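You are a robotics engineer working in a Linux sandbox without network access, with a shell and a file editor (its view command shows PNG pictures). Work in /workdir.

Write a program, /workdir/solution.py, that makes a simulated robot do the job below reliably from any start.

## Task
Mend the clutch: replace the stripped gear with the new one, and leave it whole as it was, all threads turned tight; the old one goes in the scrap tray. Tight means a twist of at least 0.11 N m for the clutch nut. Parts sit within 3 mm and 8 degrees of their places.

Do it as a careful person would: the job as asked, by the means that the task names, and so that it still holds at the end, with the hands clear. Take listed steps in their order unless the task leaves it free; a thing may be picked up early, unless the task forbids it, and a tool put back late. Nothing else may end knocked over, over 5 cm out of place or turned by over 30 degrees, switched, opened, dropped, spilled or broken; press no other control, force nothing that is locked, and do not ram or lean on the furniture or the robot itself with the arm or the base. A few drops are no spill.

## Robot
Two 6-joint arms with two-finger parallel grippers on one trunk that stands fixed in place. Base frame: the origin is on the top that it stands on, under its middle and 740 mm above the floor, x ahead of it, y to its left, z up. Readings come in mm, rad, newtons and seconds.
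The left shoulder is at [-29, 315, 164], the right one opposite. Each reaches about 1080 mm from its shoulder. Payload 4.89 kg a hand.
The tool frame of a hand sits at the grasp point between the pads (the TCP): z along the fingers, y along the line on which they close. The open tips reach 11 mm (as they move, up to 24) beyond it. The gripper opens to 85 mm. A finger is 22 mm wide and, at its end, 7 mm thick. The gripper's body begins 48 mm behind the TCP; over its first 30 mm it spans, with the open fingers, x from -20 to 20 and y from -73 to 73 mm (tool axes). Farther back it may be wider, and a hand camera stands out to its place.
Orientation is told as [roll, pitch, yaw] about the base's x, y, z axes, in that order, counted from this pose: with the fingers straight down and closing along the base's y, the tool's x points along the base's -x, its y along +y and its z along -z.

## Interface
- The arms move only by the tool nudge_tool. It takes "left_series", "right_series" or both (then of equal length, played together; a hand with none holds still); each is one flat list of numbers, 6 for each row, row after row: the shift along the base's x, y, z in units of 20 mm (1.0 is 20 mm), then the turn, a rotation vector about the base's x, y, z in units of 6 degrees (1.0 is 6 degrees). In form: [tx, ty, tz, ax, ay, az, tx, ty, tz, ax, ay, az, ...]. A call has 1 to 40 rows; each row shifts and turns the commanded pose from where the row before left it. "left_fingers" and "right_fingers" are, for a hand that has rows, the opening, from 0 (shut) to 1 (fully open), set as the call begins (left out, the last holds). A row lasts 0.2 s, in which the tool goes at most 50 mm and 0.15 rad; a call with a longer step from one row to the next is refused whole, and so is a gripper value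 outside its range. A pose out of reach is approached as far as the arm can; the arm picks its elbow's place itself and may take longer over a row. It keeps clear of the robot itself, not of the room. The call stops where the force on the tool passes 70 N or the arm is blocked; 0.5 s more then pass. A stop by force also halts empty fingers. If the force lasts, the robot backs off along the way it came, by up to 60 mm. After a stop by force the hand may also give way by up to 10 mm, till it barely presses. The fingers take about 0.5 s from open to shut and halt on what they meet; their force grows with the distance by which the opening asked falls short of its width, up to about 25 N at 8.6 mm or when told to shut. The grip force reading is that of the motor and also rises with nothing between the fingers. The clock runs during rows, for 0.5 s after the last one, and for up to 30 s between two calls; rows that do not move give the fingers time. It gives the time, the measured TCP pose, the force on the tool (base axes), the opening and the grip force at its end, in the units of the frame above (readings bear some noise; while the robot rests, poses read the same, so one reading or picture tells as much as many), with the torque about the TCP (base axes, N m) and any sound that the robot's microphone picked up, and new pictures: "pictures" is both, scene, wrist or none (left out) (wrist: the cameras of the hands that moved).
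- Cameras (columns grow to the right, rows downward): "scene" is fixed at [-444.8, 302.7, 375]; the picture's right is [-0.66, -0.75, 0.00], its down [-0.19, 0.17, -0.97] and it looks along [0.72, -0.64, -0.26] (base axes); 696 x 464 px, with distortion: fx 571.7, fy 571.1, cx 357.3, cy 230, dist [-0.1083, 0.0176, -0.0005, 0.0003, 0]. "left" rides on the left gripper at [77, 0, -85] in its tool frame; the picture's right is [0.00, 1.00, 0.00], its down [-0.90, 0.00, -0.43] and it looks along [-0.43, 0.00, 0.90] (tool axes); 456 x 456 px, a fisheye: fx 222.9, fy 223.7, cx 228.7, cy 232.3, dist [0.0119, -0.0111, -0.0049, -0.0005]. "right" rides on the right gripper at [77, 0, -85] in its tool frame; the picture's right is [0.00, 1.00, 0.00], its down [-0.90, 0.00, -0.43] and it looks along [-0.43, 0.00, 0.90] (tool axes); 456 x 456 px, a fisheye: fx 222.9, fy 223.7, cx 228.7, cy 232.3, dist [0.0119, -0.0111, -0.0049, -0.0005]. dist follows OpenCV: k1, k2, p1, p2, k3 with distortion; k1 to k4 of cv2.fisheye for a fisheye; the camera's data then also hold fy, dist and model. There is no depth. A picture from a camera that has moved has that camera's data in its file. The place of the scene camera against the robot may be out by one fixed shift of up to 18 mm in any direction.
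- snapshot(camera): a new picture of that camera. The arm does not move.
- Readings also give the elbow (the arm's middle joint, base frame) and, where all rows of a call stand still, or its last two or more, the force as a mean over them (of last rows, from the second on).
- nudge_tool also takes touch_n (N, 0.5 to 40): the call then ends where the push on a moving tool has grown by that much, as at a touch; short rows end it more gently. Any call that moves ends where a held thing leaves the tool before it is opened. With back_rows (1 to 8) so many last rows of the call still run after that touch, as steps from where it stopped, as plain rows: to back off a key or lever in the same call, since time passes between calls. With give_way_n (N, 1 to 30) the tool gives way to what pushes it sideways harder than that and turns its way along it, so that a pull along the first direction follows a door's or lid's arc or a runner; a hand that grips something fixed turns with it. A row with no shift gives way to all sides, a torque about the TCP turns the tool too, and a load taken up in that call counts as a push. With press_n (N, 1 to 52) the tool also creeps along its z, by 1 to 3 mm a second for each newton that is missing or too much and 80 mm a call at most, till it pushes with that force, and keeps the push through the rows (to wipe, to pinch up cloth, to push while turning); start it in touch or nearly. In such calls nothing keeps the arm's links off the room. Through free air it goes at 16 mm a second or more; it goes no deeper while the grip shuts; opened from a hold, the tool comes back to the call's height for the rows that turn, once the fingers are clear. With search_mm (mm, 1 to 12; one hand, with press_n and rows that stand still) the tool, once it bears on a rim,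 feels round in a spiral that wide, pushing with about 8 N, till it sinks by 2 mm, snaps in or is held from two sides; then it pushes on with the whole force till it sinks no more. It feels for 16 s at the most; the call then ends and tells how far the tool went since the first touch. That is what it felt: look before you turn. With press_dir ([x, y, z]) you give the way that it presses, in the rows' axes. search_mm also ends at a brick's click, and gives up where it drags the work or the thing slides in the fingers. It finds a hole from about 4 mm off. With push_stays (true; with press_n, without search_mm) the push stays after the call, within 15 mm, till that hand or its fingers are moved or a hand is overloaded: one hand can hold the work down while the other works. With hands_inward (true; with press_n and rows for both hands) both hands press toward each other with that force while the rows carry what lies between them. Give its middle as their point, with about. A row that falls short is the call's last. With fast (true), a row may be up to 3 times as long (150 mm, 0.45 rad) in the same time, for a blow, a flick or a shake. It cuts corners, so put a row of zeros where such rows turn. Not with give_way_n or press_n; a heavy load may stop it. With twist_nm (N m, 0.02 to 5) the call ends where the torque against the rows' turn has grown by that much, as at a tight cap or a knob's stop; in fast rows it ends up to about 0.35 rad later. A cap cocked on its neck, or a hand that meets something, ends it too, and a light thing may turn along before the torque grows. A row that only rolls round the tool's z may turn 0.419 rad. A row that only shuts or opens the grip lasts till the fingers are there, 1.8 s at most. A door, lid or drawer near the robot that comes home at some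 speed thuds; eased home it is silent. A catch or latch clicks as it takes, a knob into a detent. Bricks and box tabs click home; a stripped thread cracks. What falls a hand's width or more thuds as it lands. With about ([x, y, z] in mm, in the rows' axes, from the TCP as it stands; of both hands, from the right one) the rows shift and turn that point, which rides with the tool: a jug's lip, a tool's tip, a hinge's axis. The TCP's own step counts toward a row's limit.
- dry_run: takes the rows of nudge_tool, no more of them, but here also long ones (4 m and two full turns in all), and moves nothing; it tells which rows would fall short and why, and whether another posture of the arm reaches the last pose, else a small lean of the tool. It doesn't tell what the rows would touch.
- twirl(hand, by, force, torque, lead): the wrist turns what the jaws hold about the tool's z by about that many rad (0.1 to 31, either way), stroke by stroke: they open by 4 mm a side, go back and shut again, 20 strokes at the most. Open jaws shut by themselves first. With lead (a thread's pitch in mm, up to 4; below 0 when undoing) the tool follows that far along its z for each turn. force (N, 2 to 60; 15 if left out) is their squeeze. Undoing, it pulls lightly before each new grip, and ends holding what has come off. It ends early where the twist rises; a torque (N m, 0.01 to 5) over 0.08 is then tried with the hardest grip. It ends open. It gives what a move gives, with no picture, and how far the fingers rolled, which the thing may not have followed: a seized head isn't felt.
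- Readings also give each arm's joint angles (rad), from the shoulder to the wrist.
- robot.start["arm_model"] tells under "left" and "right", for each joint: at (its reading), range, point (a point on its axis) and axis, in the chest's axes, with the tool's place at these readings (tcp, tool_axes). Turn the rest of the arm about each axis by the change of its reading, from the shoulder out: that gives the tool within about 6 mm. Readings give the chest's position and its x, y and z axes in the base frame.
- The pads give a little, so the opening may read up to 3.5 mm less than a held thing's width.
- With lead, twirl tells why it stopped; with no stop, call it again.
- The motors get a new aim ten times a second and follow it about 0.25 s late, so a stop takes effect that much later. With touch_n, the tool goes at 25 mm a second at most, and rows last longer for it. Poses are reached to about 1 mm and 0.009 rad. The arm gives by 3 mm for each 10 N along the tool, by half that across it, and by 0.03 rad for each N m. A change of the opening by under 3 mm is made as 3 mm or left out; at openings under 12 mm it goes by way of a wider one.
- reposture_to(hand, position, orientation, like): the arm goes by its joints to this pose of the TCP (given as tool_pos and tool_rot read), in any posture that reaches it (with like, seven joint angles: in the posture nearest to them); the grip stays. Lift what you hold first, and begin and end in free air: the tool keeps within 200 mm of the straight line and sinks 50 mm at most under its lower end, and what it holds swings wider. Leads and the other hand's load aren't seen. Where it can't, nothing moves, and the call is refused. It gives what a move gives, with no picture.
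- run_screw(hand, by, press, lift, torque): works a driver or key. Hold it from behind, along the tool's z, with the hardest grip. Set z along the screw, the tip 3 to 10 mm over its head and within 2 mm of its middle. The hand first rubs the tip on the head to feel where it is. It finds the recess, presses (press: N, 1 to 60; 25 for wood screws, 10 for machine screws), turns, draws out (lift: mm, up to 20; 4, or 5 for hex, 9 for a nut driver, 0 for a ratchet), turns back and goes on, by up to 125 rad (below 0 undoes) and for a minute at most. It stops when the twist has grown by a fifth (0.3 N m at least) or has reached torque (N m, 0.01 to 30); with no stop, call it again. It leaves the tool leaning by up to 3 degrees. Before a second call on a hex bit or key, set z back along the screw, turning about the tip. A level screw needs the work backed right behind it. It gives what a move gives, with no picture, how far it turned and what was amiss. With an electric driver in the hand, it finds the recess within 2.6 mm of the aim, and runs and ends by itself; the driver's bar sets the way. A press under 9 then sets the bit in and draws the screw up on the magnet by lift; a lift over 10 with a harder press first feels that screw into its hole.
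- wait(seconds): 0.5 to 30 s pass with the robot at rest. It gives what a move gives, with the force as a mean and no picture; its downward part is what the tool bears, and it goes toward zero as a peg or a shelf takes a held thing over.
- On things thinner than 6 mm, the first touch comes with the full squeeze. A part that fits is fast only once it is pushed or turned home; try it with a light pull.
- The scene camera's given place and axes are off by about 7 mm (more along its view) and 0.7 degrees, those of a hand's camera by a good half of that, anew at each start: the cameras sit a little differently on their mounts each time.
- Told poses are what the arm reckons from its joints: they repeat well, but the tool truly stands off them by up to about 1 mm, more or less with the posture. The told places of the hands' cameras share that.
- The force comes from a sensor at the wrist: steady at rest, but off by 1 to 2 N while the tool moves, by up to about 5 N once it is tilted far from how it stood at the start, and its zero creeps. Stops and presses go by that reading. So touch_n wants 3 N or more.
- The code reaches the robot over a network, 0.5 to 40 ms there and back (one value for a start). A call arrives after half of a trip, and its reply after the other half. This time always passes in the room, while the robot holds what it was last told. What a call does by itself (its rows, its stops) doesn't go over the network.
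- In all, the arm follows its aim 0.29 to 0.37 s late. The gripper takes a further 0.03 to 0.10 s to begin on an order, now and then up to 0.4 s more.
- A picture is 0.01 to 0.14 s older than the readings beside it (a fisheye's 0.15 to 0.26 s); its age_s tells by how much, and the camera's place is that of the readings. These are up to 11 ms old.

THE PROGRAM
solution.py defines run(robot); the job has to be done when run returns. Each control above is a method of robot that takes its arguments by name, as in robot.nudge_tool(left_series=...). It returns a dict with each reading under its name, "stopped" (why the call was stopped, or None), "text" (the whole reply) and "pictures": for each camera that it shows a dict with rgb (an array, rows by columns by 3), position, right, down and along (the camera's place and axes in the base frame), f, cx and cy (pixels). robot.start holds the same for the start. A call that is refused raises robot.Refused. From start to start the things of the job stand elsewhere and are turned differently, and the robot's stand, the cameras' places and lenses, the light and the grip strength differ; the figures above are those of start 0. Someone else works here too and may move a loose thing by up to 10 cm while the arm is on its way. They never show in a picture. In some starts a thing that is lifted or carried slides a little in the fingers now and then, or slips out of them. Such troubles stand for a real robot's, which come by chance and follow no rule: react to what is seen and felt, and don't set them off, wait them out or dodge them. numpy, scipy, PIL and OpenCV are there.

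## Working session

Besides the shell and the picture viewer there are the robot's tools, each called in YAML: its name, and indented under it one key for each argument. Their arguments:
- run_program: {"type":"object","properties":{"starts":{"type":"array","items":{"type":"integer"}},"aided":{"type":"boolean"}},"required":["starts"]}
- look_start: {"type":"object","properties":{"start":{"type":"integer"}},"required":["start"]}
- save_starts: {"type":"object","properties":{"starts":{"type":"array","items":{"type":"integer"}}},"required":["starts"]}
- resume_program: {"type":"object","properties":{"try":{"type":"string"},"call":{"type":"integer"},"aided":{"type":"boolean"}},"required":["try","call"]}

Start 0 reads:
time_s: 0.0
left_tool_pos: [387.0, -31.7, 343.5]
left_tool_rot: [0.0, 0.0, 0.0]
left_wrist_force: [0.0, 0.0, 0.0]
left_ft_torque: [0.0, 0.0, 0.0]
left_grip_width: 85.3
left_grasp_force: 0.0
left_joint angles: [0.702, 0.117, 0.0, 1.456, 1.571, 1.571, 0.702]
left_elbow: [93.0, 382.9, 586.0]
right_tool_pos: [464.4, -570.1, 282.3]
right_tool_rot: [-0.005, -0.002, 0.003]
right_wrist_force: [0.0, 0.0, 0.0]
right_ft_torque: [0.0, 0.0, 0.0]
right_grip_width: 85.3
right_grasp_force: 0.0
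right_joint angles: [-0.67, -0.187, 0.0, 1.904, 1.723, 1.574, -0.674]
right_elbow: [3.0, -365.9, 582.0]
chest position: [0.1, 0.1, 164.0]
chest axes: [[1.0, 0.0004, 0.0], [-0.0004, 1.0, 0.0], [0.0, 0.0, 1.0]]
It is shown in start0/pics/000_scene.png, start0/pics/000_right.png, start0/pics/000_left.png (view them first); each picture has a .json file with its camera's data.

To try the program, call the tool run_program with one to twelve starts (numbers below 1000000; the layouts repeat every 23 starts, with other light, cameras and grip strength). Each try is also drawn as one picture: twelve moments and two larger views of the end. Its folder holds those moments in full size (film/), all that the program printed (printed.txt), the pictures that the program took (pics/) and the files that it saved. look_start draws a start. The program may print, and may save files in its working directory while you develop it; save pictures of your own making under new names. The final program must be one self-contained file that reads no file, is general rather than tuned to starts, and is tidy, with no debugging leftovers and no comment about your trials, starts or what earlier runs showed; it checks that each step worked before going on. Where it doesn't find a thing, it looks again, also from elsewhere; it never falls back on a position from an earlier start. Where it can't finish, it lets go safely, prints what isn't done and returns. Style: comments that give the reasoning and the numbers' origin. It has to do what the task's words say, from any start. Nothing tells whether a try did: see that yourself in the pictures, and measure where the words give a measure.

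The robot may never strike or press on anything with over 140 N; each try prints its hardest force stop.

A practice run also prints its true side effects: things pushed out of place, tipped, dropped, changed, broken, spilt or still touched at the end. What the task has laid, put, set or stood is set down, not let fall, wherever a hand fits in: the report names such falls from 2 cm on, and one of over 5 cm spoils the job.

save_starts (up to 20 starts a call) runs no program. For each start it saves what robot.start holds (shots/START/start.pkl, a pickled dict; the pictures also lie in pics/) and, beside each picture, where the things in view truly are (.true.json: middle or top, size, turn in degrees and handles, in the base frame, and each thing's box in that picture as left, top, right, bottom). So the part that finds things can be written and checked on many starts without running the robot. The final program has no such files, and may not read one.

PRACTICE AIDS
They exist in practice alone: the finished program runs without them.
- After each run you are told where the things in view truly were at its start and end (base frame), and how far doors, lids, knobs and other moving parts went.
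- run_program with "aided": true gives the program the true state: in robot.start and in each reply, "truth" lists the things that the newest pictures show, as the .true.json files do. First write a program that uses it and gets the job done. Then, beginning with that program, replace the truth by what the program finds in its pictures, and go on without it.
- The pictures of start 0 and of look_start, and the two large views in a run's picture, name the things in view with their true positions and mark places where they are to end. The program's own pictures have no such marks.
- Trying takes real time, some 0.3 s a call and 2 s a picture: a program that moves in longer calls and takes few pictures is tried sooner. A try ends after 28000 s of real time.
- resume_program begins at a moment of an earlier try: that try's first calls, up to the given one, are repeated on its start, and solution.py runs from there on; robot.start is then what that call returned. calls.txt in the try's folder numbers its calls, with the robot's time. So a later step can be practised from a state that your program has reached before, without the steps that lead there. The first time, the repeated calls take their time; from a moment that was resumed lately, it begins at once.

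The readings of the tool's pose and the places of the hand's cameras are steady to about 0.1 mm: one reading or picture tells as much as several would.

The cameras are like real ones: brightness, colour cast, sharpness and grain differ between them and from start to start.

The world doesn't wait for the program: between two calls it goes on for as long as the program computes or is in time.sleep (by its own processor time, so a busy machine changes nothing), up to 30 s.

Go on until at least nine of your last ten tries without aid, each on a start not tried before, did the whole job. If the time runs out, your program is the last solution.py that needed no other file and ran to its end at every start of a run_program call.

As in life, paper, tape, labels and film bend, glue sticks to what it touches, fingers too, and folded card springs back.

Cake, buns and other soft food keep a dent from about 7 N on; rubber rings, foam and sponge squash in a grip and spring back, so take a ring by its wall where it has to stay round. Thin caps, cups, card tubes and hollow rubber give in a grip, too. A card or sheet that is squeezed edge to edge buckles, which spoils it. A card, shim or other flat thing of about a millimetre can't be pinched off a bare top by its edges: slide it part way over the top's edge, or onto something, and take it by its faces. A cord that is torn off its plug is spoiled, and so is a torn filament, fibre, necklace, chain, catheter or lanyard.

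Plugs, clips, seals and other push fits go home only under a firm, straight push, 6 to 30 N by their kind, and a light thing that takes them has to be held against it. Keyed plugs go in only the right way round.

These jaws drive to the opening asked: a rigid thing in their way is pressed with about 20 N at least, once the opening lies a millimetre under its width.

```bash
cd /workdir; ls -laR . | head -50; cat start0/pics/*.json; nproc; free -g; python3 -c "import cv2, numpy, scipy; print(cv2.__version__, numpy.__version__, scipy.__version__)"; pip list 2>/dev/null
```

```text
.:
total 16
drwxr-xr-x  4 agent agent 4096 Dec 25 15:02 .
drwxr-xr-x 22 root  root  4096 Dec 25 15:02 ..
drwxr-xr-x  2 agent agent 4096 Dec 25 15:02 pics
drwxr-xr-x  3 agent agent 4096 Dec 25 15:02 start0

./pics:
total 8
drwxr-xr-x 2 agent agent 4096 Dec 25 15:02 .
drwxr-xr-x 4 agent agent 4096 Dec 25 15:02 ..

./start0:
total 12
drwxr-xr-x 3 agent agent 4096 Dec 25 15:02 .
drwxr-xr-x 4 agent agent 4096 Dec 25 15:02 ..
drwxr-xr-x 2 agent agent 4096 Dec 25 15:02 pics

./start0/pics:
total 1024
drwxr-xr-x 2 agent agent   4096 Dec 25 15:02 .
drwxr-xr-x 3 agent agent   4096 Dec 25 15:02 ..
-rw-r--r-- 1 agent agent    267 Jan  1  1970 000_left.json
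-rw-r--r-- 1 agent agent 287335 Jan  1  1970 000_left.png
-rw-r--r-- 1 agent agent    270 Jan  1  1970 000_right.json
-rw-r--r-- 1 agent agent 249945 Jan  1  1970 000_right.png
-rw-r--r-- 1 agent agent    275 Jan  1  1970 000_scene.json
-rw-r--r-- 1 agent agent 482973 Jan  1  1970 000_scene.png
{"position": [310.3, -31.8, 428.5], "right": [-0.0002, 1.0, 0.0004], "down": [0.9033, -0.0, 0.4291], "along": [0.4291, 0.0005, -0.9033], "f": 222.9, "cx": 228.7, "cy": 232.3, "fy": 223.7, "dist": [0.0119, -0.0111, -0.0049, -0.0005], "model": "fisheye", "age_s": 0.25}{"position": [388.2, -571.0, 368.3], "right": [-0.0037, 1.0, -0.004], "down": [0.9025, 0.005, 0.4305], "along": [0.4306, -0.002, -0.9025], "f": 222.9, "cx": 228.7, "cy": 232.3, "fy": 223.7, "dist": [0.0119, -0.0111, -0.0049, -0.0005], "model": "fisheye", "age_s": 0.182}{"position": [-444.8, 302.7, 375.0], "right": [-0.6636, -0.7481, 0.0], "down": [-0.1939, 0.1721, -0.9658], "along": [0.7225, -0.6409, -0.2593], "f": 571.7, "cx": 357.3, "cy": 230.0, "fy": 571.1, "dist": [-0.1083, 0.0176, -0.0005, 0.0003, 0], "model": "radial", "age_s": 0.06}2
               total        used        free      shared  buff/cache   available
Mem:               3           0           3           0           0           3
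Swap:              0           0           0
4.12.0 2.3.5 1.16.1
```

View /workdir/start0/pics/000_scene.png

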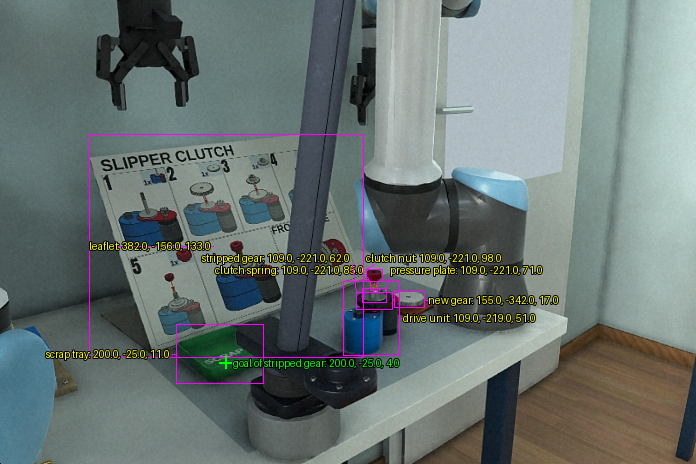

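View /workdir/start0/pics/000_right.png

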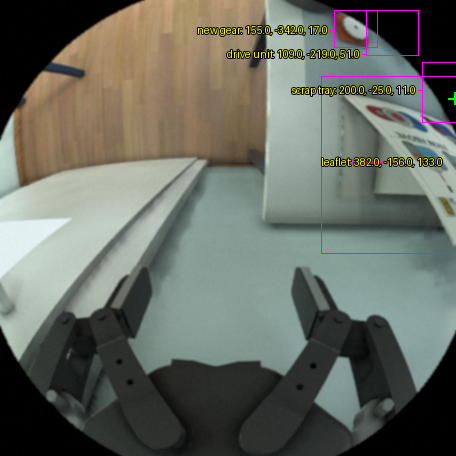

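View /workdir/start0/pics/000_left.png

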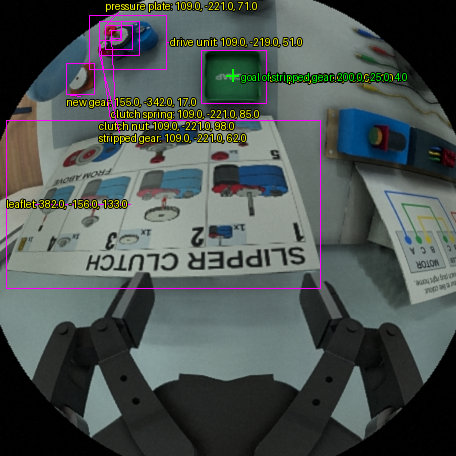

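save_starts:
  starts: [0,1,2,3,4,5,6,7,8,9,10,11,12,13,14,15,16,17,18,19]

```text
shots/0: start.pkl, pics/000_scene.true.json, pics/000_right.true.json, pics/000_left.true.json
shots/1: start.pkl, pics/000_scene.true.json, pics/000_right.true.json, pics/000_left.true.json
shots/2: start.pkl, pics/000_scene.true.json, pics/000_right.true.json, pics/000_left.true.json
shots/3: start.pkl, pics/000_scene.true.json, pics/000_right.true.json, pics/000_left.true.json
shots/4: start.pkl, pics/000_scene.true.json, pics/000_right.true.json, pics/000_left.true.json
shots/5: start.pkl, pics/000_scene.true.json, pics/000_right.true.json, pics/000_left.true.json
shots/6: start.pkl, pics/000_scene.true.json, pics/000_right.true.json, pics/000_left.true.json
shots/7: start.pkl, pics/000_scene.true.json, pics/000_right.true.json, pics/000_left.true.json
shots/8: start.pkl, pics/000_scene.true.json, pics/000_right.true.json, pics/000_left.true.json
shots/9: start.pkl, pics/000_scene.true.json, pics/000_right.true.json, pics/000_left.true.json
shots/10: start.pkl, pics/000_scene.true.json, pics/000_right.true.json, pics/000_left.true.json
shots/11: start.pkl, pics/000_scene.true.json, pics/000_right.true.json, pics/000_left.true.json
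shots/12: start.pkl, pics/000_scene.true.json, pics/000_right.true.json, pics/000_left.true.json
shots/13: start.pkl, pics/000_scene.true.json, pics/000_right.true.json, pics/000_left.true.json
shots/14: start.pkl, pics/000_scene.true.json, pics/000_right.true.json, pics/000_left.true.json
shots/15: start.pkl, pics/000_scene.true.json, pics/000_right.true.json, pics/000_left.true.json
shots/16: start.pkl, pics/000_scene.true.json, pics/000_right.true.json, pics/000_left.true.json
shots/17: start.pkl, pics/000_scene.true.json, pics/000_right.true.json, pics/000_left.true.json
shots/18: start.pkl, pics/000_scene.true.json, pics/000_right.true.json, pics/000_left.true.json
shots/19: start.pkl, pics/000_scene.true.json, pics/000_right.true.json, pics/000_left.true.json
```

save_starts:
  starts: [20,21,22,23,24,25]

```text
shots/20: start.pkl, pics/000_scene.true.json, pics/000_right.true.json, pics/000_left.true.json
shots/21: start.pkl, pics/000_scene.true.json, pics/000_right.true.json, pics/000_left.true.json
shots/22: start.pkl, pics/000_scene.true.json, pics/000_right.true.json, pics/000_left.true.json
shots/23: start.pkl, pics/000_scene.true.json, pics/000_right.true.json, pics/000_left.true.json
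shots/24: start.pkl, pics/000_scene.true.json, pics/000_right.true.json, pics/000_left.true.json
shots/25: start.pkl, pics/000_scene.true.json, pics/000_right.true.json, pics/000_left.true.json
```

```bash
cd /workdir; ls shots/0 shots/0/pics; cat shots/0/pics/000_scene.true.json; echo; python3 -c "
import pickle
d=pickle.load(open('shots/0/start.pkl','rb'))
for k,v in d.items():
    if k=='pictures':
        for c,p in v.items(): print(c,{a:(b if a!='rgb' else b.shape) for a,b in p.items()})
    else: print(k,':',v)
"
```

```text
shots/0:
pics
start.pkl

shots/0/pics:
000_left.json
000_left.png
000_left.true.json
000_right.json
000_right.png
000_right.true.json
000_scene.json
000_scene.png
000_scene.true.json
{"time_s": 0.0, "things": [{"name": "drive unit", "centre": [109.0, -219.0, 51.0], "size": [108.0, 52.0, 101.0], "yaw": -76.0, "tilt": 0, "foot_top_z": [0.0, 101.0], "box": [343, 281, 399, 355]}, {"name": "new gear", "centre": [155.0, -342.0, 17.0], "size": [49.0, 49.0, 7.0], "yaw": -84.0, "tilt": 0, "foot_top_z": [13.0, 20.0], "box": [394, 291, 424, 307]}, {"name": "pressure plate", "centre": [109.0, -221.0, 71.0], "size": [36.0, 36.0, 13.0], "yaw": -76.0, "tilt": 0, "foot_top_z": [65.0, 78.0], "box": [362, 288, 386, 302]}, {"name": "clutch spring", "centre": [109.0, -221.0, 85.0], "size": [11.0, 11.0, 14.0], "yaw": -76.0, "tilt": 0, "foot_top_z": [78.0, 92.0], "box": [370, 281, 377, 290]}, {"name": "clutch nut", "centre": [109.0, -221.0, 98.0], "size": [22.0, 22.0, 13.0], "yaw": -76.0, "tilt": 0, "foot_top_z": [92.0, 105.0], "box": [366, 269, 382, 281]}, {"name": "stripped gear", "centre": [109.0, -221.0, 62.0], "size": [49.0, 49.0, 7.0], "yaw": -76.0, "tilt": 0, "foot_top_z": [58.0, 65.0], "box": [356, 292, 392, 309]}, {"name": "scrap tray", "top": [200.0, -25.0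, 4.0], "size": [92.0, 92.0], "yaw": -90.0}, {"name": "leaflet", "centre": [382.0, -156.0, 133.0], "size": [420.0, 193.0, 265.0], "yaw": -87.0, "tilt": 0, "foot_top_z": [0.0, 265.0], "box": [89, 134, 363, 357]}, {"name": "scrap tray", "centre": [200.0, -25.0, 11.0], "size": [100.0, 100.0, 22.0], "yaw": -90.0, "tilt": 0, "foot_top_z": [0.0, 22.0], "box": [176, 324, 263, 383]}]}
stopped : None
text : time_s: 0.0
left_tool_pos: [387.0, -31.7, 343.5]
left_tool_rot: [0.0, 0.0, 0.0]
left_wrist_force: [0.0, 0.0, 0.0]
left_ft_torque: [0.0, 0.0, 0.0]
left_grip_width: 85.3
left_grasp_force: 0.0
left_joint angles: [0.702, 0.117, 0.0, 1.456, 1.571, 1.571, 0.702]
left_elbow: [93.0, 382.9, 586.0]
right_tool_pos: [464.4, -570.1, 282.3]
right_tool_rot: [-0.005, -0.002, 0.003]
right_wrist_force: [0.0, 0.0, 0.0]
right_ft_torque: [0.0, 0.0, 0.0]
right_grip_width: 85.3
right_grasp_force: 0.0
right_joint angles: [-0.67, -0.187, 0.0, 1.904, 1.723, 1.574, -0.674]
right_elbow: [3.0, -365.9, 582.0]
chest position: [0.1, 0.1, 164.0]
chest axes: [[1.0, 0.0004, 0.0], [-0.0004, 1.0, 0.0], [0.0, 0.0, 1.0]]
time_s : 0.0
left_tool_pos : [387.0, -31.7, 343.5]
left_tool_rot : [0.0, 0.0, 0.0]
left_wrist_force : [0.0, 0.0, 0.0]
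left_ft_torque : [0.0, 0.0, 0.0]
left_grip_width : 85.3
left_grasp_force : 0.0
left_joint angles : [0.702, 0.117, 0.0, 1.456, 1.571, 1.571, 0.702]
left_elbow : [93.0, 382.9, 586.0]
right_tool_pos : [464.4, -570.1, 282.3]
right_tool_rot : [-0.005, -0.002, 0.003]
right_wrist_force : [0.0, 0.0, 0.0]
right_ft_torque : [0.0, 0.0, 0.0]
right_grip_width : 85.3
right_grasp_force : 0.0
right_joint angles : [-0.67, -0.187, 0.0, 1.904, 1.723, 1.574, -0.674]
right_elbow : [3.0, -365.9, 582.0]
chest position : [0.1, 0.1, 164.0]
chest axes : [[1.0, 0.0004, 0.0], [-0.0004, 1.0, 0.0], [0.0, 0.0, 1.0]]
scene {'position': array([-444.8,  302.7,  375. ]), 'right': array([-0.6636, -0.7481,  0.    ]), 'down': array([-0.1939,  0.1721, -0.9658]), 'along': array([ 0.7225, -0.6409, -0.2593]), 'f': 571.7, 'cx': 357.3, 'cy': 230.0, 'fy': 571.1, 'dist': array([-0.1083,  0.0176, -0.0005,  0.0003,  0.    ]), 'model': 'radial', 'age_s': 0.06, 'rgb': (464, 696, 3)}
right {'position': array([ 388.2, -571. ,  368.3]), 'right': array([-0.0037,  1.    , -0.004 ]), 'down': array([0.9025, 0.005 , 0.4305]), 'along': array([ 0.4306, -0.002 , -0.9025]), 'f': 222.9, 'cx': 228.7, 'cy': 232.3, 'fy': 223.7, 'dist': array([ 0.0119, -0.0111, -0.0049, -0.0005]), 'model': 'fisheye', 'age_s': 0.182, 'rgb': (456, 456, 3)}
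left {'position': array([310.3, -31.8, 428.5]), 'right': array([-2.e-04,  1.e+00,  4.e-04]), 'down': array([ 0.9033, -0.    ,  0.4291]), 'along': array([ 4.291e-01,  5.000e-04, -9.033e-01]), 'f': 222.9, 'cx': 228.7, 'cy': 232.3, 'fy': 223.7, 'dist': array([ 0.0119, -0.0111, -0.0049, -0.0005]), 'model': 'fisheye', 'age_s': 0.25, 'rgb': (456, 456, 3)}
arm_model : {'left': {'at': [0.7018, 0.11676, 0.0, 1.45491, 1.57149, 1.57027, 0.70197], 'range': [[-2.96706, 2.96706], [-1.65806, 1.95477], [0.0, 0.0], [0.03491, 2.86234], [-1.15192, 4.76475], [-2.96706, 2.96706], [-3.05433, 3.05433]], 'point': [[60.0, 420.0, 0.0], [-29.1, 314.6, 0.0], [-29.1, 314.6, 0.0], [93.3, 382.7, 422.1], [392.7, 129.6, 421.8], [310.7, 32.6, 421.8], [387.0, -31.9, 321.8]], 'axis': [[0.0, 0.0, -1.0], [0.6456, 0.7637, 0.0], [0.0, 0.0, 0.0], [0.6456, 0.7637, 0.0], [-0.6456, -0.7637, 0.0], [0.7637, -0.6456, -0.0002], [0.0005, 0.0002, 1.0]], 'slides': [False, False, False, False, False, False, False], 'tcp': [387.0, -32.0, 179.7], 'tool_axes': [[-1.0, -0.0002, 0.0005], [-0.0002, 1.0, -0.0002], [-0.0005, -0.0002, -1.0]]}, 'right': {'at': [-0.67021, -0.18623, 0.0, 1.9045, 1.72212, 1.57359, -0.67387], 'range': [[-2.96706, 2.96706], [-1.65806, 1.95477], [0.0, 0.0], [0.03491, 2.86234], [-1.15192, 4.76475], [-2.96706, 2.96706], [-3.05433, 3.05433]], 'point': [[60.0, -420.0, 0.0], [145.7, -311.8, 0.0], [145.7, -311.8, 0.0], [2.7, -365.6, 417.7], [306.6, -606.5, 360.1], [385.4, -506.9, 360.1], [463.9, -569.5, 260.5]], 'axis': [[0.0, 0.0, 1.0], [0.6211, 0.7837, 0.0], [0.0, 0.0, 0.0], [0.6211, 0.7837, 0.0], [-0.6211, -0.7837, 0.0], [-0.7837, 0.6211, -0.0039], [0.0013, -0.0047, -1.0]], 'slides': [False, False, False, False, False, False, False], 'tcp': [464.1, -570.2, 118.5], 'tool_axes': [[-1.0, -0.0038, -0.0013], [-0.0037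, 1.0, -0.0047], [0.0013, -0.0047, -1.0]]}}
```

```bash
cd /workdir; cat > summ.py <<'E'
import json,pickle,glob
for s in range(26):
    T={}
    for c in ['scene','left','right']:
        for t in json.load(open(f'shots/{s}/pics/000_{c}.true.json'))['things']:
            if 'centre' in t: T[t['name']]=t
    d=pickle.load(open(f'shots/{s}/start.pkl','rb'))
    print('---',s,'L',d['left_tool_pos'],d['left_tool_rot'],'R',d['right_tool_pos'],d['right_tool_rot'],'cam',d['pictures']['scene']['position'], d['chest position'])
    for k,t in sorted(T.items()): print('   ',k,t['centre'],t['size'],t['yaw'],t['foot_top_z'])
E
python3 summ.py
```

```text
--- 0 L [387.0, -31.7, 343.5] [0.0, 0.0, 0.0] R [464.4, -570.1, 282.3] [-0.005, -0.002, 0.003] cam [-444.8  302.7  375. ] [0.1, 0.1, 164.0]
    clutch nut [109.0, -221.0, 98.0] [22.0, 22.0, 13.0] -76.0 [92.0, 105.0]
    clutch spring [109.0, -221.0, 85.0] [11.0, 11.0, 14.0] -76.0 [78.0, 92.0]
    drive unit [109.0, -219.0, 51.0] [108.0, 52.0, 101.0] -76.0 [0.0, 101.0]
    leaflet [382.0, -156.0, 133.0] [420.0, 193.0, 265.0] -87.0 [0.0, 265.0]
    new gear [155.0, -342.0, 17.0] [49.0, 49.0, 7.0] -84.0 [13.0, 20.0]
    pressure plate [109.0, -221.0, 71.0] [36.0, 36.0, 13.0] -76.0 [65.0, 78.0]
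    scrap tray [200.0, -25.0, 11.0] [100.0, 100.0, 22.0] -90.0 [0.0, 22.0]
    stripped gear [109.0, -221.0, 62.0] [49.0, 49.0, 7.0] -76.0 [58.0, 65.0]
--- 1 L [385.4, -52.0, 343.7] [0.0, 0.0, 0.001] R [300.5, -772.9, 269.6] [-0.001, -0.002, 0.003] cam [-369.4  111.3  694. ] [-0.0, 0.1, 164.1]
    clutch nut [136.0, -207.0, 98.0] [22.0, 22.0, 13.0] -86.0 [92.0, 105.0]
    clutch spring [136.0, -207.0, 85.0] [11.0, 11.0, 14.0] -86.0 [78.0, 92.0]
    drive unit [136.0, -205.0, 51.0] [108.0, 52.0, 101.0] -86.0 [0.0, 101.0]
    leaflet [329.0, -108.0, 133.0] [420.0, 193.0, 265.0] -82.0 [0.0, 265.0]
    new gear [161.0, -327.0, 17.0] [49.0, 49.0, 7.0] -110.0 [13.0, 20.0]
    pressure plate [136.0, -207.0, 71.0] [36.0, 36.0, 13.0] -86.0 [65.0, 78.0]
    scrap tray [150.0, -25.0, 11.0] [100.0, 100.0, 22.0] -90.0 [0.0, 22.0]
    stripped gear [136.0, -207.0, 62.0] [49.0, 49.0, 7.0] -86.0 [58.0, 65.0]
--- 2 L [388.8, -8.3, 343.1] [0.0, 0.0, 0.002] R [426.5, -556.0, 268.5] [0.0, -0.003, 0.0] cam [-395.7  403.   992.8] [0.1, -0.0, 163.8]
    clutch nut [127.0, -163.0, 98.0] [22.0, 22.0, 13.0] -94.0 [92.0, 105.0]
    clutch spring [127.0, -163.0, 85.0] [11.0, 11.0, 14.0] -94.0 [78.0, 92.0]
    drive unit [127.0, -161.0, 51.0] [108.0, 52.0, 101.0] -94.0 [0.0, 101.0]
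    gear stand [163.0, -313.0, 9.0] [64.0, 64.0, 17.0] -127.0 [0.0, 17.0]
    leaflet [377.0, -142.0, 133.0] [420.0, 193.0, 265.0] -89.0 [0.0, 265.0]
    new gear [163.0, -313.0, 17.0] [49.0, 49.0, 7.0] -127.0 [13.0, 20.0]
    pressure plate [127.0, -163.0, 71.0] [36.0, 36.0, 13.0] -94.0 [65.0, 78.0]
    scrap tray [200.0, -25.0, 11.0] [100.0, 100.0, 22.0] -90.0 [0.0, 22.0]
    stripped gear [127.0, -163.0, 62.0] [49.0, 49.0, 7.0] -94.0 [58.0, 65.0]
--- 3 L [386.7, -32.9, 303.4] [0.0, 0.0, 0.0] R [420.6, -617.2, 272.6] [0.0, -0.002, 0.002] cam [-313.7  194.7  741.3] [0.0, -0.1, 164.0]
    clutch nut [203.0, -178.0, 98.0] [22.0, 22.0, 13.0] -53.0 [92.0, 105.0]
    clutch spring [203.0, -178.0, 85.0] [11.0, 11.0, 14.0] -53.0 [78.0, 92.0]
    drive unit [201.0, -177.0, 51.0] [108.0, 52.0, 101.0] -53.0 [0.0, 101.0]
    leaflet [376.0, -154.0, 133.0] [420.0, 193.0, 265.0] -89.0 [0.0, 265.0]
    new gear [150.0, -312.0, 17.0] [49.0, 49.0, 7.0] -90.0 [13.0, 20.0]
    pressure plate [203.0, -178.0, 71.0] [36.0, 36.0, 13.0] -53.0 [65.0, 78.0]
    stripped gear [203.0, -178.0, 62.0] [49.0, 49.0, 7.0] -53.0 [58.0, 65.0]
--- 4 L [388.7, -5.3, 358.0] [0.001, 0.0, 0.002] R [425.4, -501.6, 352.9] [-0.004, -0.002, 0.002] cam [-593.3  461.1  776.1] [0.0, -0.1, 164.0]
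    clutch nut [253.0, -168.0, 98.0] [22.0, 22.0, 13.0] -66.0 [92.0, 105.0]
    clutch spring [253.0, -168.0, 85.0] [11.0, 11.0, 14.0] -66.0 [78.0, 92.0]
    drive unit [252.0, -166.0, 51.0] [108.0, 52.0, 101.0] -66.0 [0.0, 101.0]
    gear stand [229.0, -344.0, 9.0] [64.0, 64.0, 17.0] -69.0 [0.0, 17.0]
    leaflet [419.0, -182.0, 133.0] [420.0, 193.0, 265.0] -91.0 [0.0, 265.0]
    new gear [229.0, -344.0, 17.0] [49.0, 49.0, 7.0] -69.0 [13.0, 20.0]
    pressure plate [253.0, -168.0, 71.0] [36.0, 36.0, 13.0] -66.0 [65.0, 78.0]
    stripped gear [253.0, -168.0, 62.0] [49.0, 49.0, 7.0] -66.0 [58.0, 65.0]
--- 5 L [384.4, -52.0, 350.1] [0.0, 0.0, -0.002] R [419.8, -548.4, 295.5] [0.0, 0.0, 0.002] cam [-164.2  185.2  791.1] [-0.1, 0.1, 164.2]
    clutch nut [79.0, -132.0, 98.0] [22.0, 22.0, 13.0] -100.0 [92.0, 105.0]
    clutch spring [79.0, -132.0, 85.0] [11.0, 11.0, 14.0] -100.0 [78.0, 92.0]
    drive unit [80.0, -130.0, 51.0] [108.0, 52.0, 101.0] -100.0 [0.0, 101.0]
    leaflet [416.0, -260.0, 133.0] [420.0, 193.0, 265.0] -90.0 [0.0, 265.0]
    new gear [131.0, -280.0, 17.0] [49.0, 49.0, 7.0] -69.0 [13.0, 20.0]
    pressure plate [79.0, -132.0, 71.0] [36.0, 36.0, 13.0] -100.0 [65.0, 78.0]
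    scrap tray [205.0, -142.0, 11.0] [100.0, 100.0, 22.0] 103.0 [0.0, 22.0]
    stripped gear [79.0, -132.0, 62.0] [49.0, 49.0, 7.0] -100.0 [58.0, 65.0]
--- 6 L [387.4, -27.2, 366.6] [0.0, 0.002, 0.002] R [484.9, -580.3, 272.9] [-0.002, 0.0, 0.002] cam [ 92.3 598.9 339.3] [-0.2, 0.1, 164.0]
    clutch nut [57.0, -183.0, 98.0] [22.0, 22.0, 13.0] -126.0 [92.0, 105.0]
    clutch spring [57.0, -183.0, 85.0] [11.0, 11.0, 14.0] -126.0 [78.0, 92.0]
    drive unit [58.0, -182.0, 51.0] [108.0, 52.0, 101.0] -126.0 [0.0, 101.0]
    leaflet [395.0, -129.0, 133.0] [420.0, 193.0, 265.0] -99.0 [0.0, 265.0]
    new gear [192.0, -312.0, 17.0] [49.0, 49.0, 7.0] -103.0 [13.0, 20.0]
    pressure plate [57.0, -183.0, 71.0] [36.0, 36.0, 13.0] -126.0 [65.0, 78.0]
    scrap tray [200.0, -25.0, 11.0] [100.0, 100.0, 22.0] -90.0 [0.0, 22.0]
    stripped gear [57.0, -183.0, 62.0] [49.0, 49.0, 7.0] -126.0 [58.0, 65.0]
--- 7 L [387.8, -21.8, 333.6] [0.0, 0.0, 0.0] R [402.6, -553.5, 334.2] [-0.002, -0.002, 0.002] cam [-603.1  644.5  460.9] [0.1, 0.1, 163.9]
    clutch nut [182.0, -173.0, 98.0] [22.0, 22.0, 13.0] -165.0 [92.0, 105.0]
    clutch spring [182.0, -173.0, 85.0] [11.0, 11.0, 14.0] -165.0 [78.0, 92.0]
    drive unit [184.0, -173.0, 51.0] [108.0, 52.0, 101.0] -165.0 [0.0, 101.0]
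    leaflet [387.0, -241.0, 133.0] [420.0, 193.0, 265.0] -96.0 [0.0, 265.0]
    new gear [98.0, -297.0, 17.0] [49.0, 49.0, 7.0] -75.0 [13.0, 20.0]
    pressure plate [182.0, -173.0, 71.0] [36.0, 36.0, 13.0] -165.0 [65.0, 78.0]
    scrap tray [200.0, -25.0, 11.0] [100.0, 100.0, 22.0] -90.0 [0.0, 22.0]
    stripped gear [182.0, -173.0, 62.0] [49.0, 49.0, 7.0] -165.0 [58.0, 65.0]
--- 8 L [384.6, -53.1, 290.9] [0.0, 0.0, 0.002] R [419.8, -485.7, 300.7] [0.0, 0.0, 0.002] cam [ -257.4 -1108.8   956. ] [0.0, -0.2, 164.2]
    clutch nut [5.0, -155.0, 98.0] [22.0, 22.0, 13.0] -70.0 [92.0, 105.0]
    drive unit [5.0, -154.0, 51.0] [108.0, 52.0, 101.0] -70.0 [0.0, 101.0]
    leaflet [379.0, -240.0, 133.0] [420.0, 193.0, 265.0] -90.0 [0.0, 265.0]
    new gear [30.0, -270.0, 17.0] [49.0, 49.0, 7.0] -101.0 [13.0, 20.0]
    pressure plate [5.0, -155.0, 71.0] [36.0, 36.0, 13.0] -70.0 [65.0, 78.0]
    scrap tray [205.0, -205.0, 11.0] [100.0, 100.0, 22.0] -158.0 [0.0, 22.0]
    stripped gear [5.0, -155.0, 62.0] [49.0, 49.0, 7.0] -70.0 [58.0, 65.0]
--- 9 L [381.6, -71.6, 344.6] [0.0, 0.0, 0.002] R [386.7, -406.1, 276.7] [0.0, 0.0, 0.001] cam [-100.8  -19.6  811.9] [-0.1, -0.1, 164.1]
    clutch nut [140.0, -168.0, 98.0] [22.0, 22.0, 13.0] -27.0 [92.0, 105.0]
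    clutch spring [140.0, -168.0, 85.0] [11.0, 11.0, 14.0] -27.0 [78.0, 92.0]
    drive unit [138.0, -167.0, 51.0] [108.0, 52.0, 101.0] -27.0 [0.0, 101.0]
    gear stand [150.0, -300.0, 9.0] [64.0, 64.0, 17.0] -74.0 [0.0, 17.0]
    leaflet [352.0, -238.0, 133.0] [420.0, 193.0, 265.0] -86.0 [0.0, 265.0]
    new gear [150.0, -300.0, 17.0] [49.0, 49.0, 7.0] -74.0 [13.0, 20.0]
    pressure plate [140.0, -168.0, 71.0] [36.0, 36.0, 13.0] -27.0 [65.0, 78.0]
    scrap tray [150.0, -25.0, 11.0] [100.0, 100.0, 22.0] -90.0 [0.0, 22.0]
    stripped gear [140.0, -168.0, 62.0] [49.0, 49.0, 7.0] -27.0 [58.0, 65.0]
--- 10 L [386.1, -42.9, 300.5] [0.0, 0.0, 0.002] R [388.5, -572.0, 269.9] [0.0, 0.002, 0.002] cam [-251.8  201.5  813.8] [0.1, 0.1, 163.9]
    clutch nut [163.0, -202.0, 98.0] [22.0, 22.0, 13.0] -85.0 [92.0, 105.0]
    clutch spring [163.0, -202.0, 85.0] [11.0, 11.0, 14.0] -85.0 [78.0, 92.0]
    drive unit [162.0, -200.0, 51.0] [108.0, 52.0, 101.0] -85.0 [0.0, 101.0]
    leaflet [375.0, -140.0, 133.0] [420.0, 193.0, 265.0] -84.0 [0.0, 265.0]
    new gear [34.0, -288.0, 17.0] [49.0, 49.0, 7.0] -60.0 [13.0, 20.0]
    pressure plate [163.0, -202.0, 71.0] [36.0, 36.0, 13.0] -85.0 [65.0, 78.0]
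    scrap tray [150.0, -25.0, 11.0] [100.0, 100.0, 22.0] -90.0 [0.0, 22.0]
    stripped gear [163.0, -202.0, 62.0] [49.0, 49.0, 7.0] -85.0 [58.0, 65.0]
--- 11 L [386.9, -35.4, 352.7] [0.002, 0.002, 0.001] R [413.3, -591.4, 323.9] [-0.002, -0.005, -0.001] cam [-260.9  164.6  762.2] [-0.2, -0.0, 163.9]
    clutch nut [212.0, -170.0, 98.0] [22.0, 22.0, 13.0] -135.0 [92.0, 105.0]
    clutch spring [212.0, -170.0, 85.0] [11.0, 11.0, 14.0] -135.0 [78.0, 92.0]
    drive unit [213.0, -169.0, 51.0] [108.0, 52.0, 101.0] -135.0 [0.0, 101.0]
    leaflet [405.0, -135.0, 133.0] [420.0, 193.0, 265.0] -92.0 [0.0, 265.0]
    new gear [162.0, -318.0, 17.0] [49.0, 49.0, 7.0] -122.0 [13.0, 20.0]
    pressure plate [212.0, -170.0, 71.0] [36.0, 36.0, 13.0] -135.0 [65.0, 78.0]
    scrap tray [200.0, -25.0, 11.0] [100.0, 100.0, 22.0] -90.0 [0.0, 22.0]
    stripped gear [212.0, -170.0, 62.0] [49.0, 49.0, 7.0] -135.0 [58.0, 65.0]
--- 12 L [388.2, -2.9, 358.9] [0.0, 0.0, 0.0] R [387.0, -405.9, 289.1] [0.0, 0.0, 0.002] cam [ -60.  -113.8  985.7] [0.0, 0.2, 163.8]
    clutch nut [60.0, -131.0, 98.0] [22.0, 22.0, 13.0] -74.0 [92.0, 105.0]
    clutch spring [60.0, -131.0, 85.0] [11.0, 11.0, 14.0] -74.0 [78.0, 92.0]
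    drive unit [60.0, -130.0, 51.0] [108.0, 52.0, 101.0] -74.0 [0.0, 101.0]
    gear stand [253.0, -245.0, 9.0] [64.0, 64.0, 17.0] -124.0 [0.0, 17.0]
    leaflet [429.0, -190.0, 133.0] [420.0, 193.0, 265.0] -90.0 [0.0, 265.0]
    new gear [253.0, -245.0, 17.0] [49.0, 49.0, 7.0] -124.0 [13.0, 20.0]
    pressure plate [60.0, -131.0, 71.0] [36.0, 36.0, 13.0] -74.0 [65.0, 78.0]
    scrap tray [238.0, -102.0, 11.0] [100.0, 100.0, 22.0] 98.0 [0.0, 22.0]
    stripped gear [60.0, -131.0, 62.0] [49.0, 49.0, 7.0] -74.0 [58.0, 65.0]
--- 13 L [385.3, -48.7, 327.4] [0.0, 0.0, 0.0] R [444.6, -460.8, 274.6] [0.002, 0.0, 0.0] cam [-220.3  215.4  683.8] [-0.1, 0.0, 164.1]
    clutch nut [217.0, -164.0, 98.0] [22.0, 22.0, 13.0] -64.0 [92.0, 105.0]
    clutch spring [217.0, -164.0, 85.0] [11.0, 11.0, 14.0] -64.0 [78.0, 92.0]
    drive unit [216.0, -163.0, 51.0] [108.0, 52.0, 101.0] -64.0 [0.0, 101.0]
    gear stand [232.0, -366.0, 9.0] [64.0, 64.0, 17.0] -82.0 [0.0, 17.0]
    leaflet [393.0, -149.0, 133.0] [420.0, 193.0, 265.0] -93.0 [0.0, 265.0]
    new gear [232.0, -366.0, 17.0] [49.0, 49.0, 7.0] -82.0 [13.0, 20.0]
    pressure plate [217.0, -164.0, 71.0] [36.0, 36.0, 13.0] -64.0 [65.0, 78.0]
    scrap tray [200.0, -25.0, 11.0] [100.0, 100.0, 22.0] -90.0 [0.0, 22.0]
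    stripped gear [217.0, -164.0, 62.0] [49.0, 49.0, 7.0] -64.0 [58.0, 65.0]
--- 14 L [388.2, -6.3, 263.2] [0.0, 0.0, 0.0] R [437.6, -478.6, 356.5] [0.003, 0.004, -0.001] cam [-51.6 278.4 790.7] [0.0, 0.0, 164.2]
    clutch nut [265.0, -196.0, 98.0] [22.0, 22.0, 13.0] -116.0 [92.0, 105.0]
    clutch spring [265.0, -196.0, 85.0] [11.0, 11.0, 14.0] -116.0 [78.0, 92.0]
    drive unit [266.0, -194.0, 51.0] [108.0, 52.0, 101.0] -116.0 [0.0, 101.0]
    leaflet [431.0, -164.0, 133.0] [420.0, 193.0, 265.0] -90.0 [0.0, 265.0]
    new gear [173.0, -331.0, 17.0] [49.0, 49.0, 7.0] -101.0 [13.0, 20.0]
    pressure plate [265.0, -196.0, 71.0] [36.0, 36.0, 13.0] -116.0 [65.0, 78.0]
    scrap tray [200.0, -25.0, 11.0] [100.0, 100.0, 22.0] -90.0 [0.0, 22.0]
    stripped gear [265.0, -196.0, 62.0] [49.0, 49.0, 7.0] -116.0 [58.0, 65.0]
    yellow plug [180.0, 253.0, 5.0] [11.0, 11.0, 54.0] -90.0 [0.0, 11.0]
--- 15 L [466.4, -88.1, 291.3] [0.0, 0.0, 0.002] R [399.2, -546.0, 362.3] [0.0, 0.0, 0.0] cam [-187.5  131.   786.4] [-0.1, -0.0, 164.1]
    clutch nut [267.0, -179.0, 98.0] [22.0, 22.0, 13.0] -74.0 [92.0, 105.0]
    clutch spring [267.0, -179.0, 85.0] [11.0, 11.0, 14.0] -74.0 [78.0, 92.0]
    drive unit [266.0, -177.0, 51.0] [108.0, 52.0, 101.0] -74.0 [0.0, 101.0]
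    gear stand [255.0, -300.0, 9.0] [64.0, 64.0, 17.0] -86.0 [0.0, 17.0]
    leaflet [430.0, -186.0, 133.0] [420.0, 193.0, 265.0] -90.0 [0.0, 265.0]
    new gear [255.0, -300.0, 17.0] [49.0, 49.0, 7.0] -86.0 [13.0, 20.0]
    pressure plate [267.0, -179.0, 71.0] [36.0, 36.0, 13.0] -74.0 [65.0, 78.0]
    stripped gear [267.0, -179.0, 62.0] [49.0, 49.0, 7.0] -74.0 [58.0, 65.0]
--- 16 L [465.5, -91.4, 323.6] [0.0, 0.002, 0.002] R [435.7, -505.5, 338.0] [-0.002, 0.0, 0.002] cam [-196.9  297.5  665.6] [0.2, 0.1, 164.0]
    clutch nut [82.0, -143.0, 98.0] [22.0, 22.0, 13.0] -101.0 [92.0, 105.0]
    clutch spring [82.0, -143.0, 85.0] [11.0, 11.0, 14.0] -101.0 [78.0, 92.0]
    drive unit [83.0, -141.0, 51.0] [108.0, 52.0, 101.0] -101.0 [0.0, 101.0]
    gear stand [216.0, -352.0, 9.0] [64.0, 64.0, 17.0] -113.0 [0.0, 17.0]
    leaflet [407.0, -196.0, 133.0] [420.0, 193.0, 265.0] -93.0 [0.0, 265.0]
    new gear [216.0, -352.0, 17.0] [49.0, 49.0, 7.0] -113.0 [13.0, 20.0]
    pressure plate [82.0, -143.0, 71.0] [36.0, 36.0, 13.0] -101.0 [65.0, 78.0]
    scrap tray [205.0, -220.0, 11.0] [100.0, 100.0, 22.0] 57.0 [0.0, 22.0]
    stripped gear [82.0, -143.0, 62.0] [49.0, 49.0, 7.0] -101.0 [58.0, 65.0]
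--- 17 L [466.7, -88.1, 345.0] [0.0, -0.002, 0.002] R [407.5, -489.6, 313.0] [-0.002, -0.001, 0.0] cam [ -462.5 -1000.6   778.3] [-0.1, 0.1, 163.9]
    clutch nut [289.0, -312.0, 98.0] [22.0, 22.0, 13.0] -88.0 [92.0, 105.0]
    clutch spring [289.0, -312.0, 85.0] [11.0, 11.0, 14.0] -88.0 [78.0, 92.0]
    drive unit [289.0, -310.0, 51.0] [108.0, 52.0, 101.0] -88.0 [0.0, 101.0]
    gear stand [151.0, -313.0, 9.0] [64.0, 64.0, 17.0] -100.0 [0.0, 17.0]
    leaflet [429.0, -190.0, 133.0] [420.0, 193.0, 265.0] -90.0 [0.0, 265.0]
    new gear [151.0, -313.0, 17.0] [49.0, 49.0, 7.0] -100.0 [13.0, 20.0]
    pressure plate [289.0, -312.0, 71.0] [36.0, 36.0, 13.0] -88.0 [65.0, 78.0]
    stripped gear [289.0, -312.0, 62.0] [49.0, 49.0, 7.0] -88.0 [58.0, 65.0]
--- 18 L [382.4, -64.2, 336.5] [0.003, -0.002, -0.002] R [424.4, -535.3, 294.1] [-0.002, -0.002, 0.002] cam [-180.2  121.9  866.9] [-0.0, -0.1, 164.0]
    clutch nut [104.0, -197.0, 98.0] [22.0, 22.0, 13.0] -42.0 [92.0, 105.0]
    clutch spring [104.0, -197.0, 85.0] [11.0, 11.0, 14.0] -42.0 [78.0, 92.0]
    drive unit [103.0, -195.0, 51.0] [108.0, 52.0, 101.0] -42.0 [0.0, 101.0]
    leaflet [398.0, -162.0, 133.0] [420.0, 193.0, 265.0] -89.0 [0.0, 265.0]
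    new gear [146.0, -307.0, 17.0] [49.0, 49.0, 7.0] -83.0 [13.0, 20.0]
    pressure plate [104.0, -197.0, 71.0] [36.0, 36.0, 13.0] -42.0 [65.0, 78.0]
    scrap tray [200.0, -25.0, 11.0] [100.0, 100.0, 22.0] -90.0 [0.0, 22.0]
    stripped gear [104.0, -197.0, 62.0] [49.0, 49.0, 7.0] -42.0 [58.0, 65.0]
--- 19 L [384.0, -59.8, 353.1] [0.0, 0.0, 0.002] R [386.2, -406.8, 286.6] [0.0, 0.0, 0.0] cam [-471.4  316.4  459.2] [0.0, -0.0, 164.0]
    clutch nut [71.0, -189.0, 98.0] [22.0, 22.0, 13.0] -77.0 [92.0, 105.0]
    clutch spring [71.0, -189.0, 85.0] [11.0, 11.0, 14.0] -77.0 [78.0, 92.0]
    drive unit [71.0, -187.0, 51.0] [108.0, 52.0, 101.0] -77.0 [0.0, 101.0]
    gear stand [198.0, -332.0, 9.0] [64.0, 64.0, 17.0] -64.0 [0.0, 17.0]
    leaflet [406.0, -81.0, 133.0] [420.0, 193.0, 265.0] -85.0 [0.0, 265.0]
    new gear [198.0, -332.0, 17.0] [49.0, 49.0, 7.0] -64.0 [13.0, 20.0]
    pressure plate [71.0, -189.0, 71.0] [36.0, 36.0, 13.0] -77.0 [65.0, 78.0]
    scrap tray [200.0, -25.0, 11.0] [100.0, 100.0, 22.0] -90.0 [0.0, 22.0]
    stripped gear [71.0, -189.0, 62.0] [49.0, 49.0, 7.0] -77.0 [58.0, 65.0]
--- 20 L [388.4, -21.6, 348.8] [0.0, 0.0, 0.002] R [359.9, -430.4, 296.6] [0.0, 0.0, 0.0] cam [-345.9  247.9  604.4] [-0.1, 0.1, 164.2]
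    clutch nut [261.0, -118.0, 98.0] [22.0, 22.0, 13.0] -120.0 [92.0, 105.0]
    clutch spring [261.0, -118.0, 85.0] [11.0, 11.0, 14.0] -120.0 [78.0, 92.0]
    drive unit [262.0, -116.0, 51.0] [108.0, 52.0, 101.0] -120.0 [0.0, 101.0]
    gear stand [199.0, -336.0, 9.0] [64.0, 64.0, 17.0] -127.0 [0.0, 17.0]
    leaflet [429.0, -190.0, 133.0] [420.0, 193.0, 265.0] -90.0 [0.0, 265.0]
    new gear [199.0, -336.0, 17.0] [49.0, 49.0, 7.0] -127.0 [13.0, 20.0]
    pressure plate [261.0, -118.0, 71.0] [36.0, 36.0, 13.0] -120.0 [65.0, 78.0]
    stripped gear [261.0, -118.0, 62.0] [49.0, 49.0, 7.0] -120.0 [58.0, 65.0]
--- 21 L [388.2, 0.0, 356.0] [0.0, 0.0, 0.0] R [440.4, -647.3, 342.2] [0.002, -0.002, 0.0] cam [-149.3  145.2  888.4] [0.1, 0.0, 163.9]
    clutch nut [243.0, -165.0, 98.0] [22.0, 22.0, 13.0] -65.0 [92.0, 105.0]
    clutch spring [243.0, -165.0, 85.0] [11.0, 11.0, 14.0] -65.0 [78.0, 92.0]
    drive unit [243.0, -163.0, 51.0] [108.0, 52.0, 101.0] -65.0 [0.0, 101.0]
    leaflet [420.0, -178.0, 133.0] [420.0, 193.0, 265.0] -92.0 [0.0, 265.0]
    new gear [257.0, -293.0, 17.0] [49.0, 49.0, 7.0] -64.0 [13.0, 20.0]
    pressure plate [243.0, -165.0, 71.0] [36.0, 36.0, 13.0] -65.0 [65.0, 78.0]
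    stripped gear [243.0, -165.0, 62.0] [49.0, 49.0, 7.0] -65.0 [58.0, 65.0]
--- 22 L [387.8, -20.4, 275.8] [0.0, -0.002, 0.0] R [448.3, -596.0, 277.0] [0.0, 0.002, 0.002] cam [-509.6  536.5  784.1] [0.0, -0.1, 163.8]
    clutch nut [63.0, -180.0, 98.0] [22.0, 22.0, 13.0] -40.0 [92.0, 105.0]
    clutch spring [63.0, -180.0, 85.0] [11.0, 11.0, 14.0] -40.0 [78.0, 92.0]
    drive unit [62.0, -178.0, 51.0] [108.0, 52.0, 101.0] -40.0 [0.0, 101.0]
    gear stand [208.0, -378.0, 9.0] [64.0, 64.0, 17.0] -107.0 [0.0, 17.0]
    leaflet [425.0, -229.0, 133.0] [420.0, 193.0, 265.0] -88.0 [0.0, 265.0]
    new gear [208.0, -378.0, 17.0] [49.0, 49.0, 7.0] -107.0 [13.0, 20.0]
    pressure plate [63.0, -180.0, 71.0] [36.0, 36.0, 13.0] -40.0 [65.0, 78.0]
    scrap tray [219.0, -136.0, 11.0] [100.0, 100.0, 22.0] 174.0 [0.0, 22.0]
    stripped gear [63.0, -180.0, 62.0] [49.0, 49.0, 7.0] -40.0 [58.0, 65.0]
    yellow plug [180.0, 253.0, 5.0] [11.0, 11.0, 54.0] -90.0 [0.0, 11.0]
--- 23 L [474.6, -10.4, 332.4] [0.0, 0.0, 0.003] R [312.6, -784.6, 263.2] [0.0, 0.0, 0.0] cam [-361.   182.2  703.6] [-0.1, 0.1, 164.1]
    clutch nut [109.0, -221.0, 98.0] [22.0, 22.0, 13.0] -76.0 [92.0, 105.0]
    clutch spring [109.0, -221.0, 85.0] [11.0, 11.0, 14.0] -76.0 [78.0, 92.0]
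    drive unit [109.0, -219.0, 51.0] [108.0, 52.0, 101.0] -76.0 [0.0, 101.0]
    leaflet [382.0, -156.0, 133.0] [420.0, 193.0, 265.0] -87.0 [0.0, 265.0]
    new gear [155.0, -342.0, 17.0] [49.0, 49.0, 7.0] -84.0 [13.0, 20.0]
    pressure plate [109.0, -221.0, 71.0] [36.0, 36.0, 13.0] -76.0 [65.0, 78.0]
    scrap tray [200.0, -25.0, 11.0] [100.0, 100.0, 22.0] -90.0 [0.0, 22.0]
    stripped gear [109.0, -221.0, 62.0] [49.0, 49.0, 7.0] -76.0 [58.0, 65.0]
--- 24 L [386.6, -38.7, 360.9] [0.0, 0.0, 0.0] R [366.2, -425.2, 328.0] [0.0, 0.0, 0.002] cam [-421.8  314.6  328.6] [-0.0, 0.0, 164.1]
    clutch nut [136.0, -207.0, 98.0] [22.0, 22.0, 13.0] -86.0 [92.0, 105.0]
    clutch spring [136.0, -207.0, 85.0] [11.0, 11.0, 14.0] -86.0 [78.0, 92.0]
    drive unit [136.0, -205.0, 51.0] [108.0, 52.0, 101.0] -86.0 [0.0, 101.0]
    gear stand [161.0, -327.0, 9.0] [64.0, 64.0, 17.0] -110.0 [0.0, 17.0]
    leaflet [329.0, -108.0, 133.0] [420.0, 193.0, 265.0] -82.0 [0.0, 265.0]
    new gear [161.0, -327.0, 17.0] [49.0, 49.0, 7.0] -110.0 [13.0, 20.0]
    pressure plate [136.0, -207.0, 71.0] [36.0, 36.0, 13.0] -86.0 [65.0, 78.0]
    scrap tray [150.0, -25.0, 11.0] [100.0, 100.0, 22.0] -90.0 [0.0, 22.0]
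    stripped gear [136.0, -207.0, 62.0] [49.0, 49.0, 7.0] -86.0 [58.0, 65.0]
--- 25 L [468.0, -78.8, 362.7] [0.0, 0.0, 0.002] R [372.4, -481.8, 368.8] [-0.002, 0.0, 0.002] cam [-256.9  395.2  438. ] [0.2, -0.1, 163.7]
    clutch nut [127.0, -163.0, 98.0] [22.0, 22.0, 13.0] -94.0 [92.0, 105.0]
    clutch spring [127.0, -163.0, 85.0] [11.0, 11.0, 14.0] -94.0 [78.0, 92.0]
    drive unit [127.0, -161.0, 51.0] [108.0, 52.0, 101.0] -94.0 [0.0, 101.0]
    leaflet [377.0, -142.0, 133.0] [420.0, 193.0, 265.0] -89.0 [0.0, 265.0]
    new gear [163.0, -313.0, 17.0] [49.0, 49.0, 7.0] -127.0 [13.0, 20.0]
    pressure plate [127.0, -163.0, 71.0] [36.0, 36.0, 13.0] -94.0 [65.0, 78.0]
    stripped gear [127.0, -163.0, 62.0] [49.0, 49.0, 7.0] -94.0 [58.0, 65.0]
```

```bash
cd /workdir; mkdir -p v; python3 -c "
import cv2,numpy as np
for k in range(2):
    ims=[cv2.imread(f'shots/{s}/pics/000_scene.png') for s in range(k*12,k*12+12)]
    for i,im in enumerate(ims): cv2.putText(im,str(k*12+i),(10,30),0,1,(0,0,255),2)
    cv2.imwrite(f'v/sc{k}.jpg',np.vstack([np.hstack(ims[i*3:i*3+3]) for i in range(4)]))
"
```

```text
(no output)
```

View /workdir/v/sc0.jpg

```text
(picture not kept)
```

View /workdir/v/sc1.jpg

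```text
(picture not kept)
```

```bash
cd /workdir; cat > lib0.py <<'E'
import numpy as np, cv2, pickle, os
from scipy.spatial.transform import Rotation as Rot
R0=np.diag([-1.,1,-1])
def Rm(rpy): return Rot.from_euler('xyz',rpy).as_matrix()@R0
def Rd(yaw,pitch=0,roll=0): return Rm(np.radians([roll,pitch,yaw]))
class B:
    def __init__(s,robot):
        s.r=robot; s.last=robot.start; s.n=0
    def pose(s,h): return np.array(s.last[h+'_tool_pos']),Rm(s.last[h+'_tool_rot'])
    def rows(s,h,p,R=None,step=40,astep=0.14):
        p0,R0_=s.pose(h)
        if R is None: R=R0_
        d=np.array(p,float)-p0; w=Rot.from_matrix(R@R0_.T).as_rotvec()
        n=int(max(1,np.ceil(np.linalg.norm(d)/step),np.ceil(np.linalg.norm(w)/astep)))
        return list(np.r_[d/n/20,np.degrees(w)/n/6])*n
    def show(s,h,tag=''):
        l=s.last
        print(tag,'t',l['time_s'],l[h+'_tool_pos'],l[h+'_tool_rot'],'F',l[h+'_wrist_force'],'T',l[h+'_ft_torque'],'w',l[h+'_grip_width'],l[h+'_grasp_force'],'q',l[h+'_joint angles'],'stop',l['stopped'])
    def go(s,h,p,R=None,step=40,fingers=None,**k):
        rows=[float(x) for x in s.rows(h,p,R,step)]
        if fingers is not None: k[h+'_fingers']=fingers
        for i in range(0,len(rows),240):
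            s.last=s.r.nudge_tool(**{h+'_series':rows[i:i+240]},**k)
        s.show(h,'go')
        return s.last
    def grip(s,h,f):
        s.last=s.r.nudge_tool(**{h+'_series':[0.]*12,h+'_fingers':f}); s.show(h,'grip')
    def snap(s,c):
        r=s.r.snapshot(camera=c); return r['pictures'][c]
def truth(r,name):
    for t in r['truth']:
        if t['name']==name and 'centre' in t: return t
E
cat > ex.py <<'E'
def run(robot):
    print(os.getcwd(), os.listdir('.'), dir(robot))
    print(robot.start['truth'])
    b=B(robot)
    c=np.array([109,-221,0.])
    # dry runs
    for tgt,R in [([109,-221,200],Rd(0)),([155,-342,20],Rd(0))]:
        r=robot.dry_run(left_series=[float(x) for x in b.rows('left',tgt,R,step=400)])
        print(r)
    b.go('right',[200,-850,330],Rd(-40))
    b.go('left',[200,-180,330],Rd(0)); b.snap('left')
    b.go('left',[250,-160,230],Rd(0,-35)); b.snap('left')
    b.go('left',[260,-60,230],Rd(0,-35)); b.snap('left')
    b.go('left',[260,-260,230],Rd(0,-35)); b.snap('left')
    b.go('left',[109,-221,200],Rd(0)); b.snap('left')
    b.go('left',[109,-221,130],Rd(0)); b.snap('left')
    b.go('left',[160,-221,120],Rd(0)); b.snap('left')
    b.go('left',[109,-221,130],Rd(0))
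    b.go('left',[109,-221,98],Rd(0)); b.snap('left')
    b.go('left',[109,-221,72],Rd(0)); b.snap('left')
    print(b.last['text'])
    b.snap('scene')
    b.go('left',[109,-221,200],Rd(0))
E
cat lib0.py ex.py > solution.py
```

```text
(no output)
```

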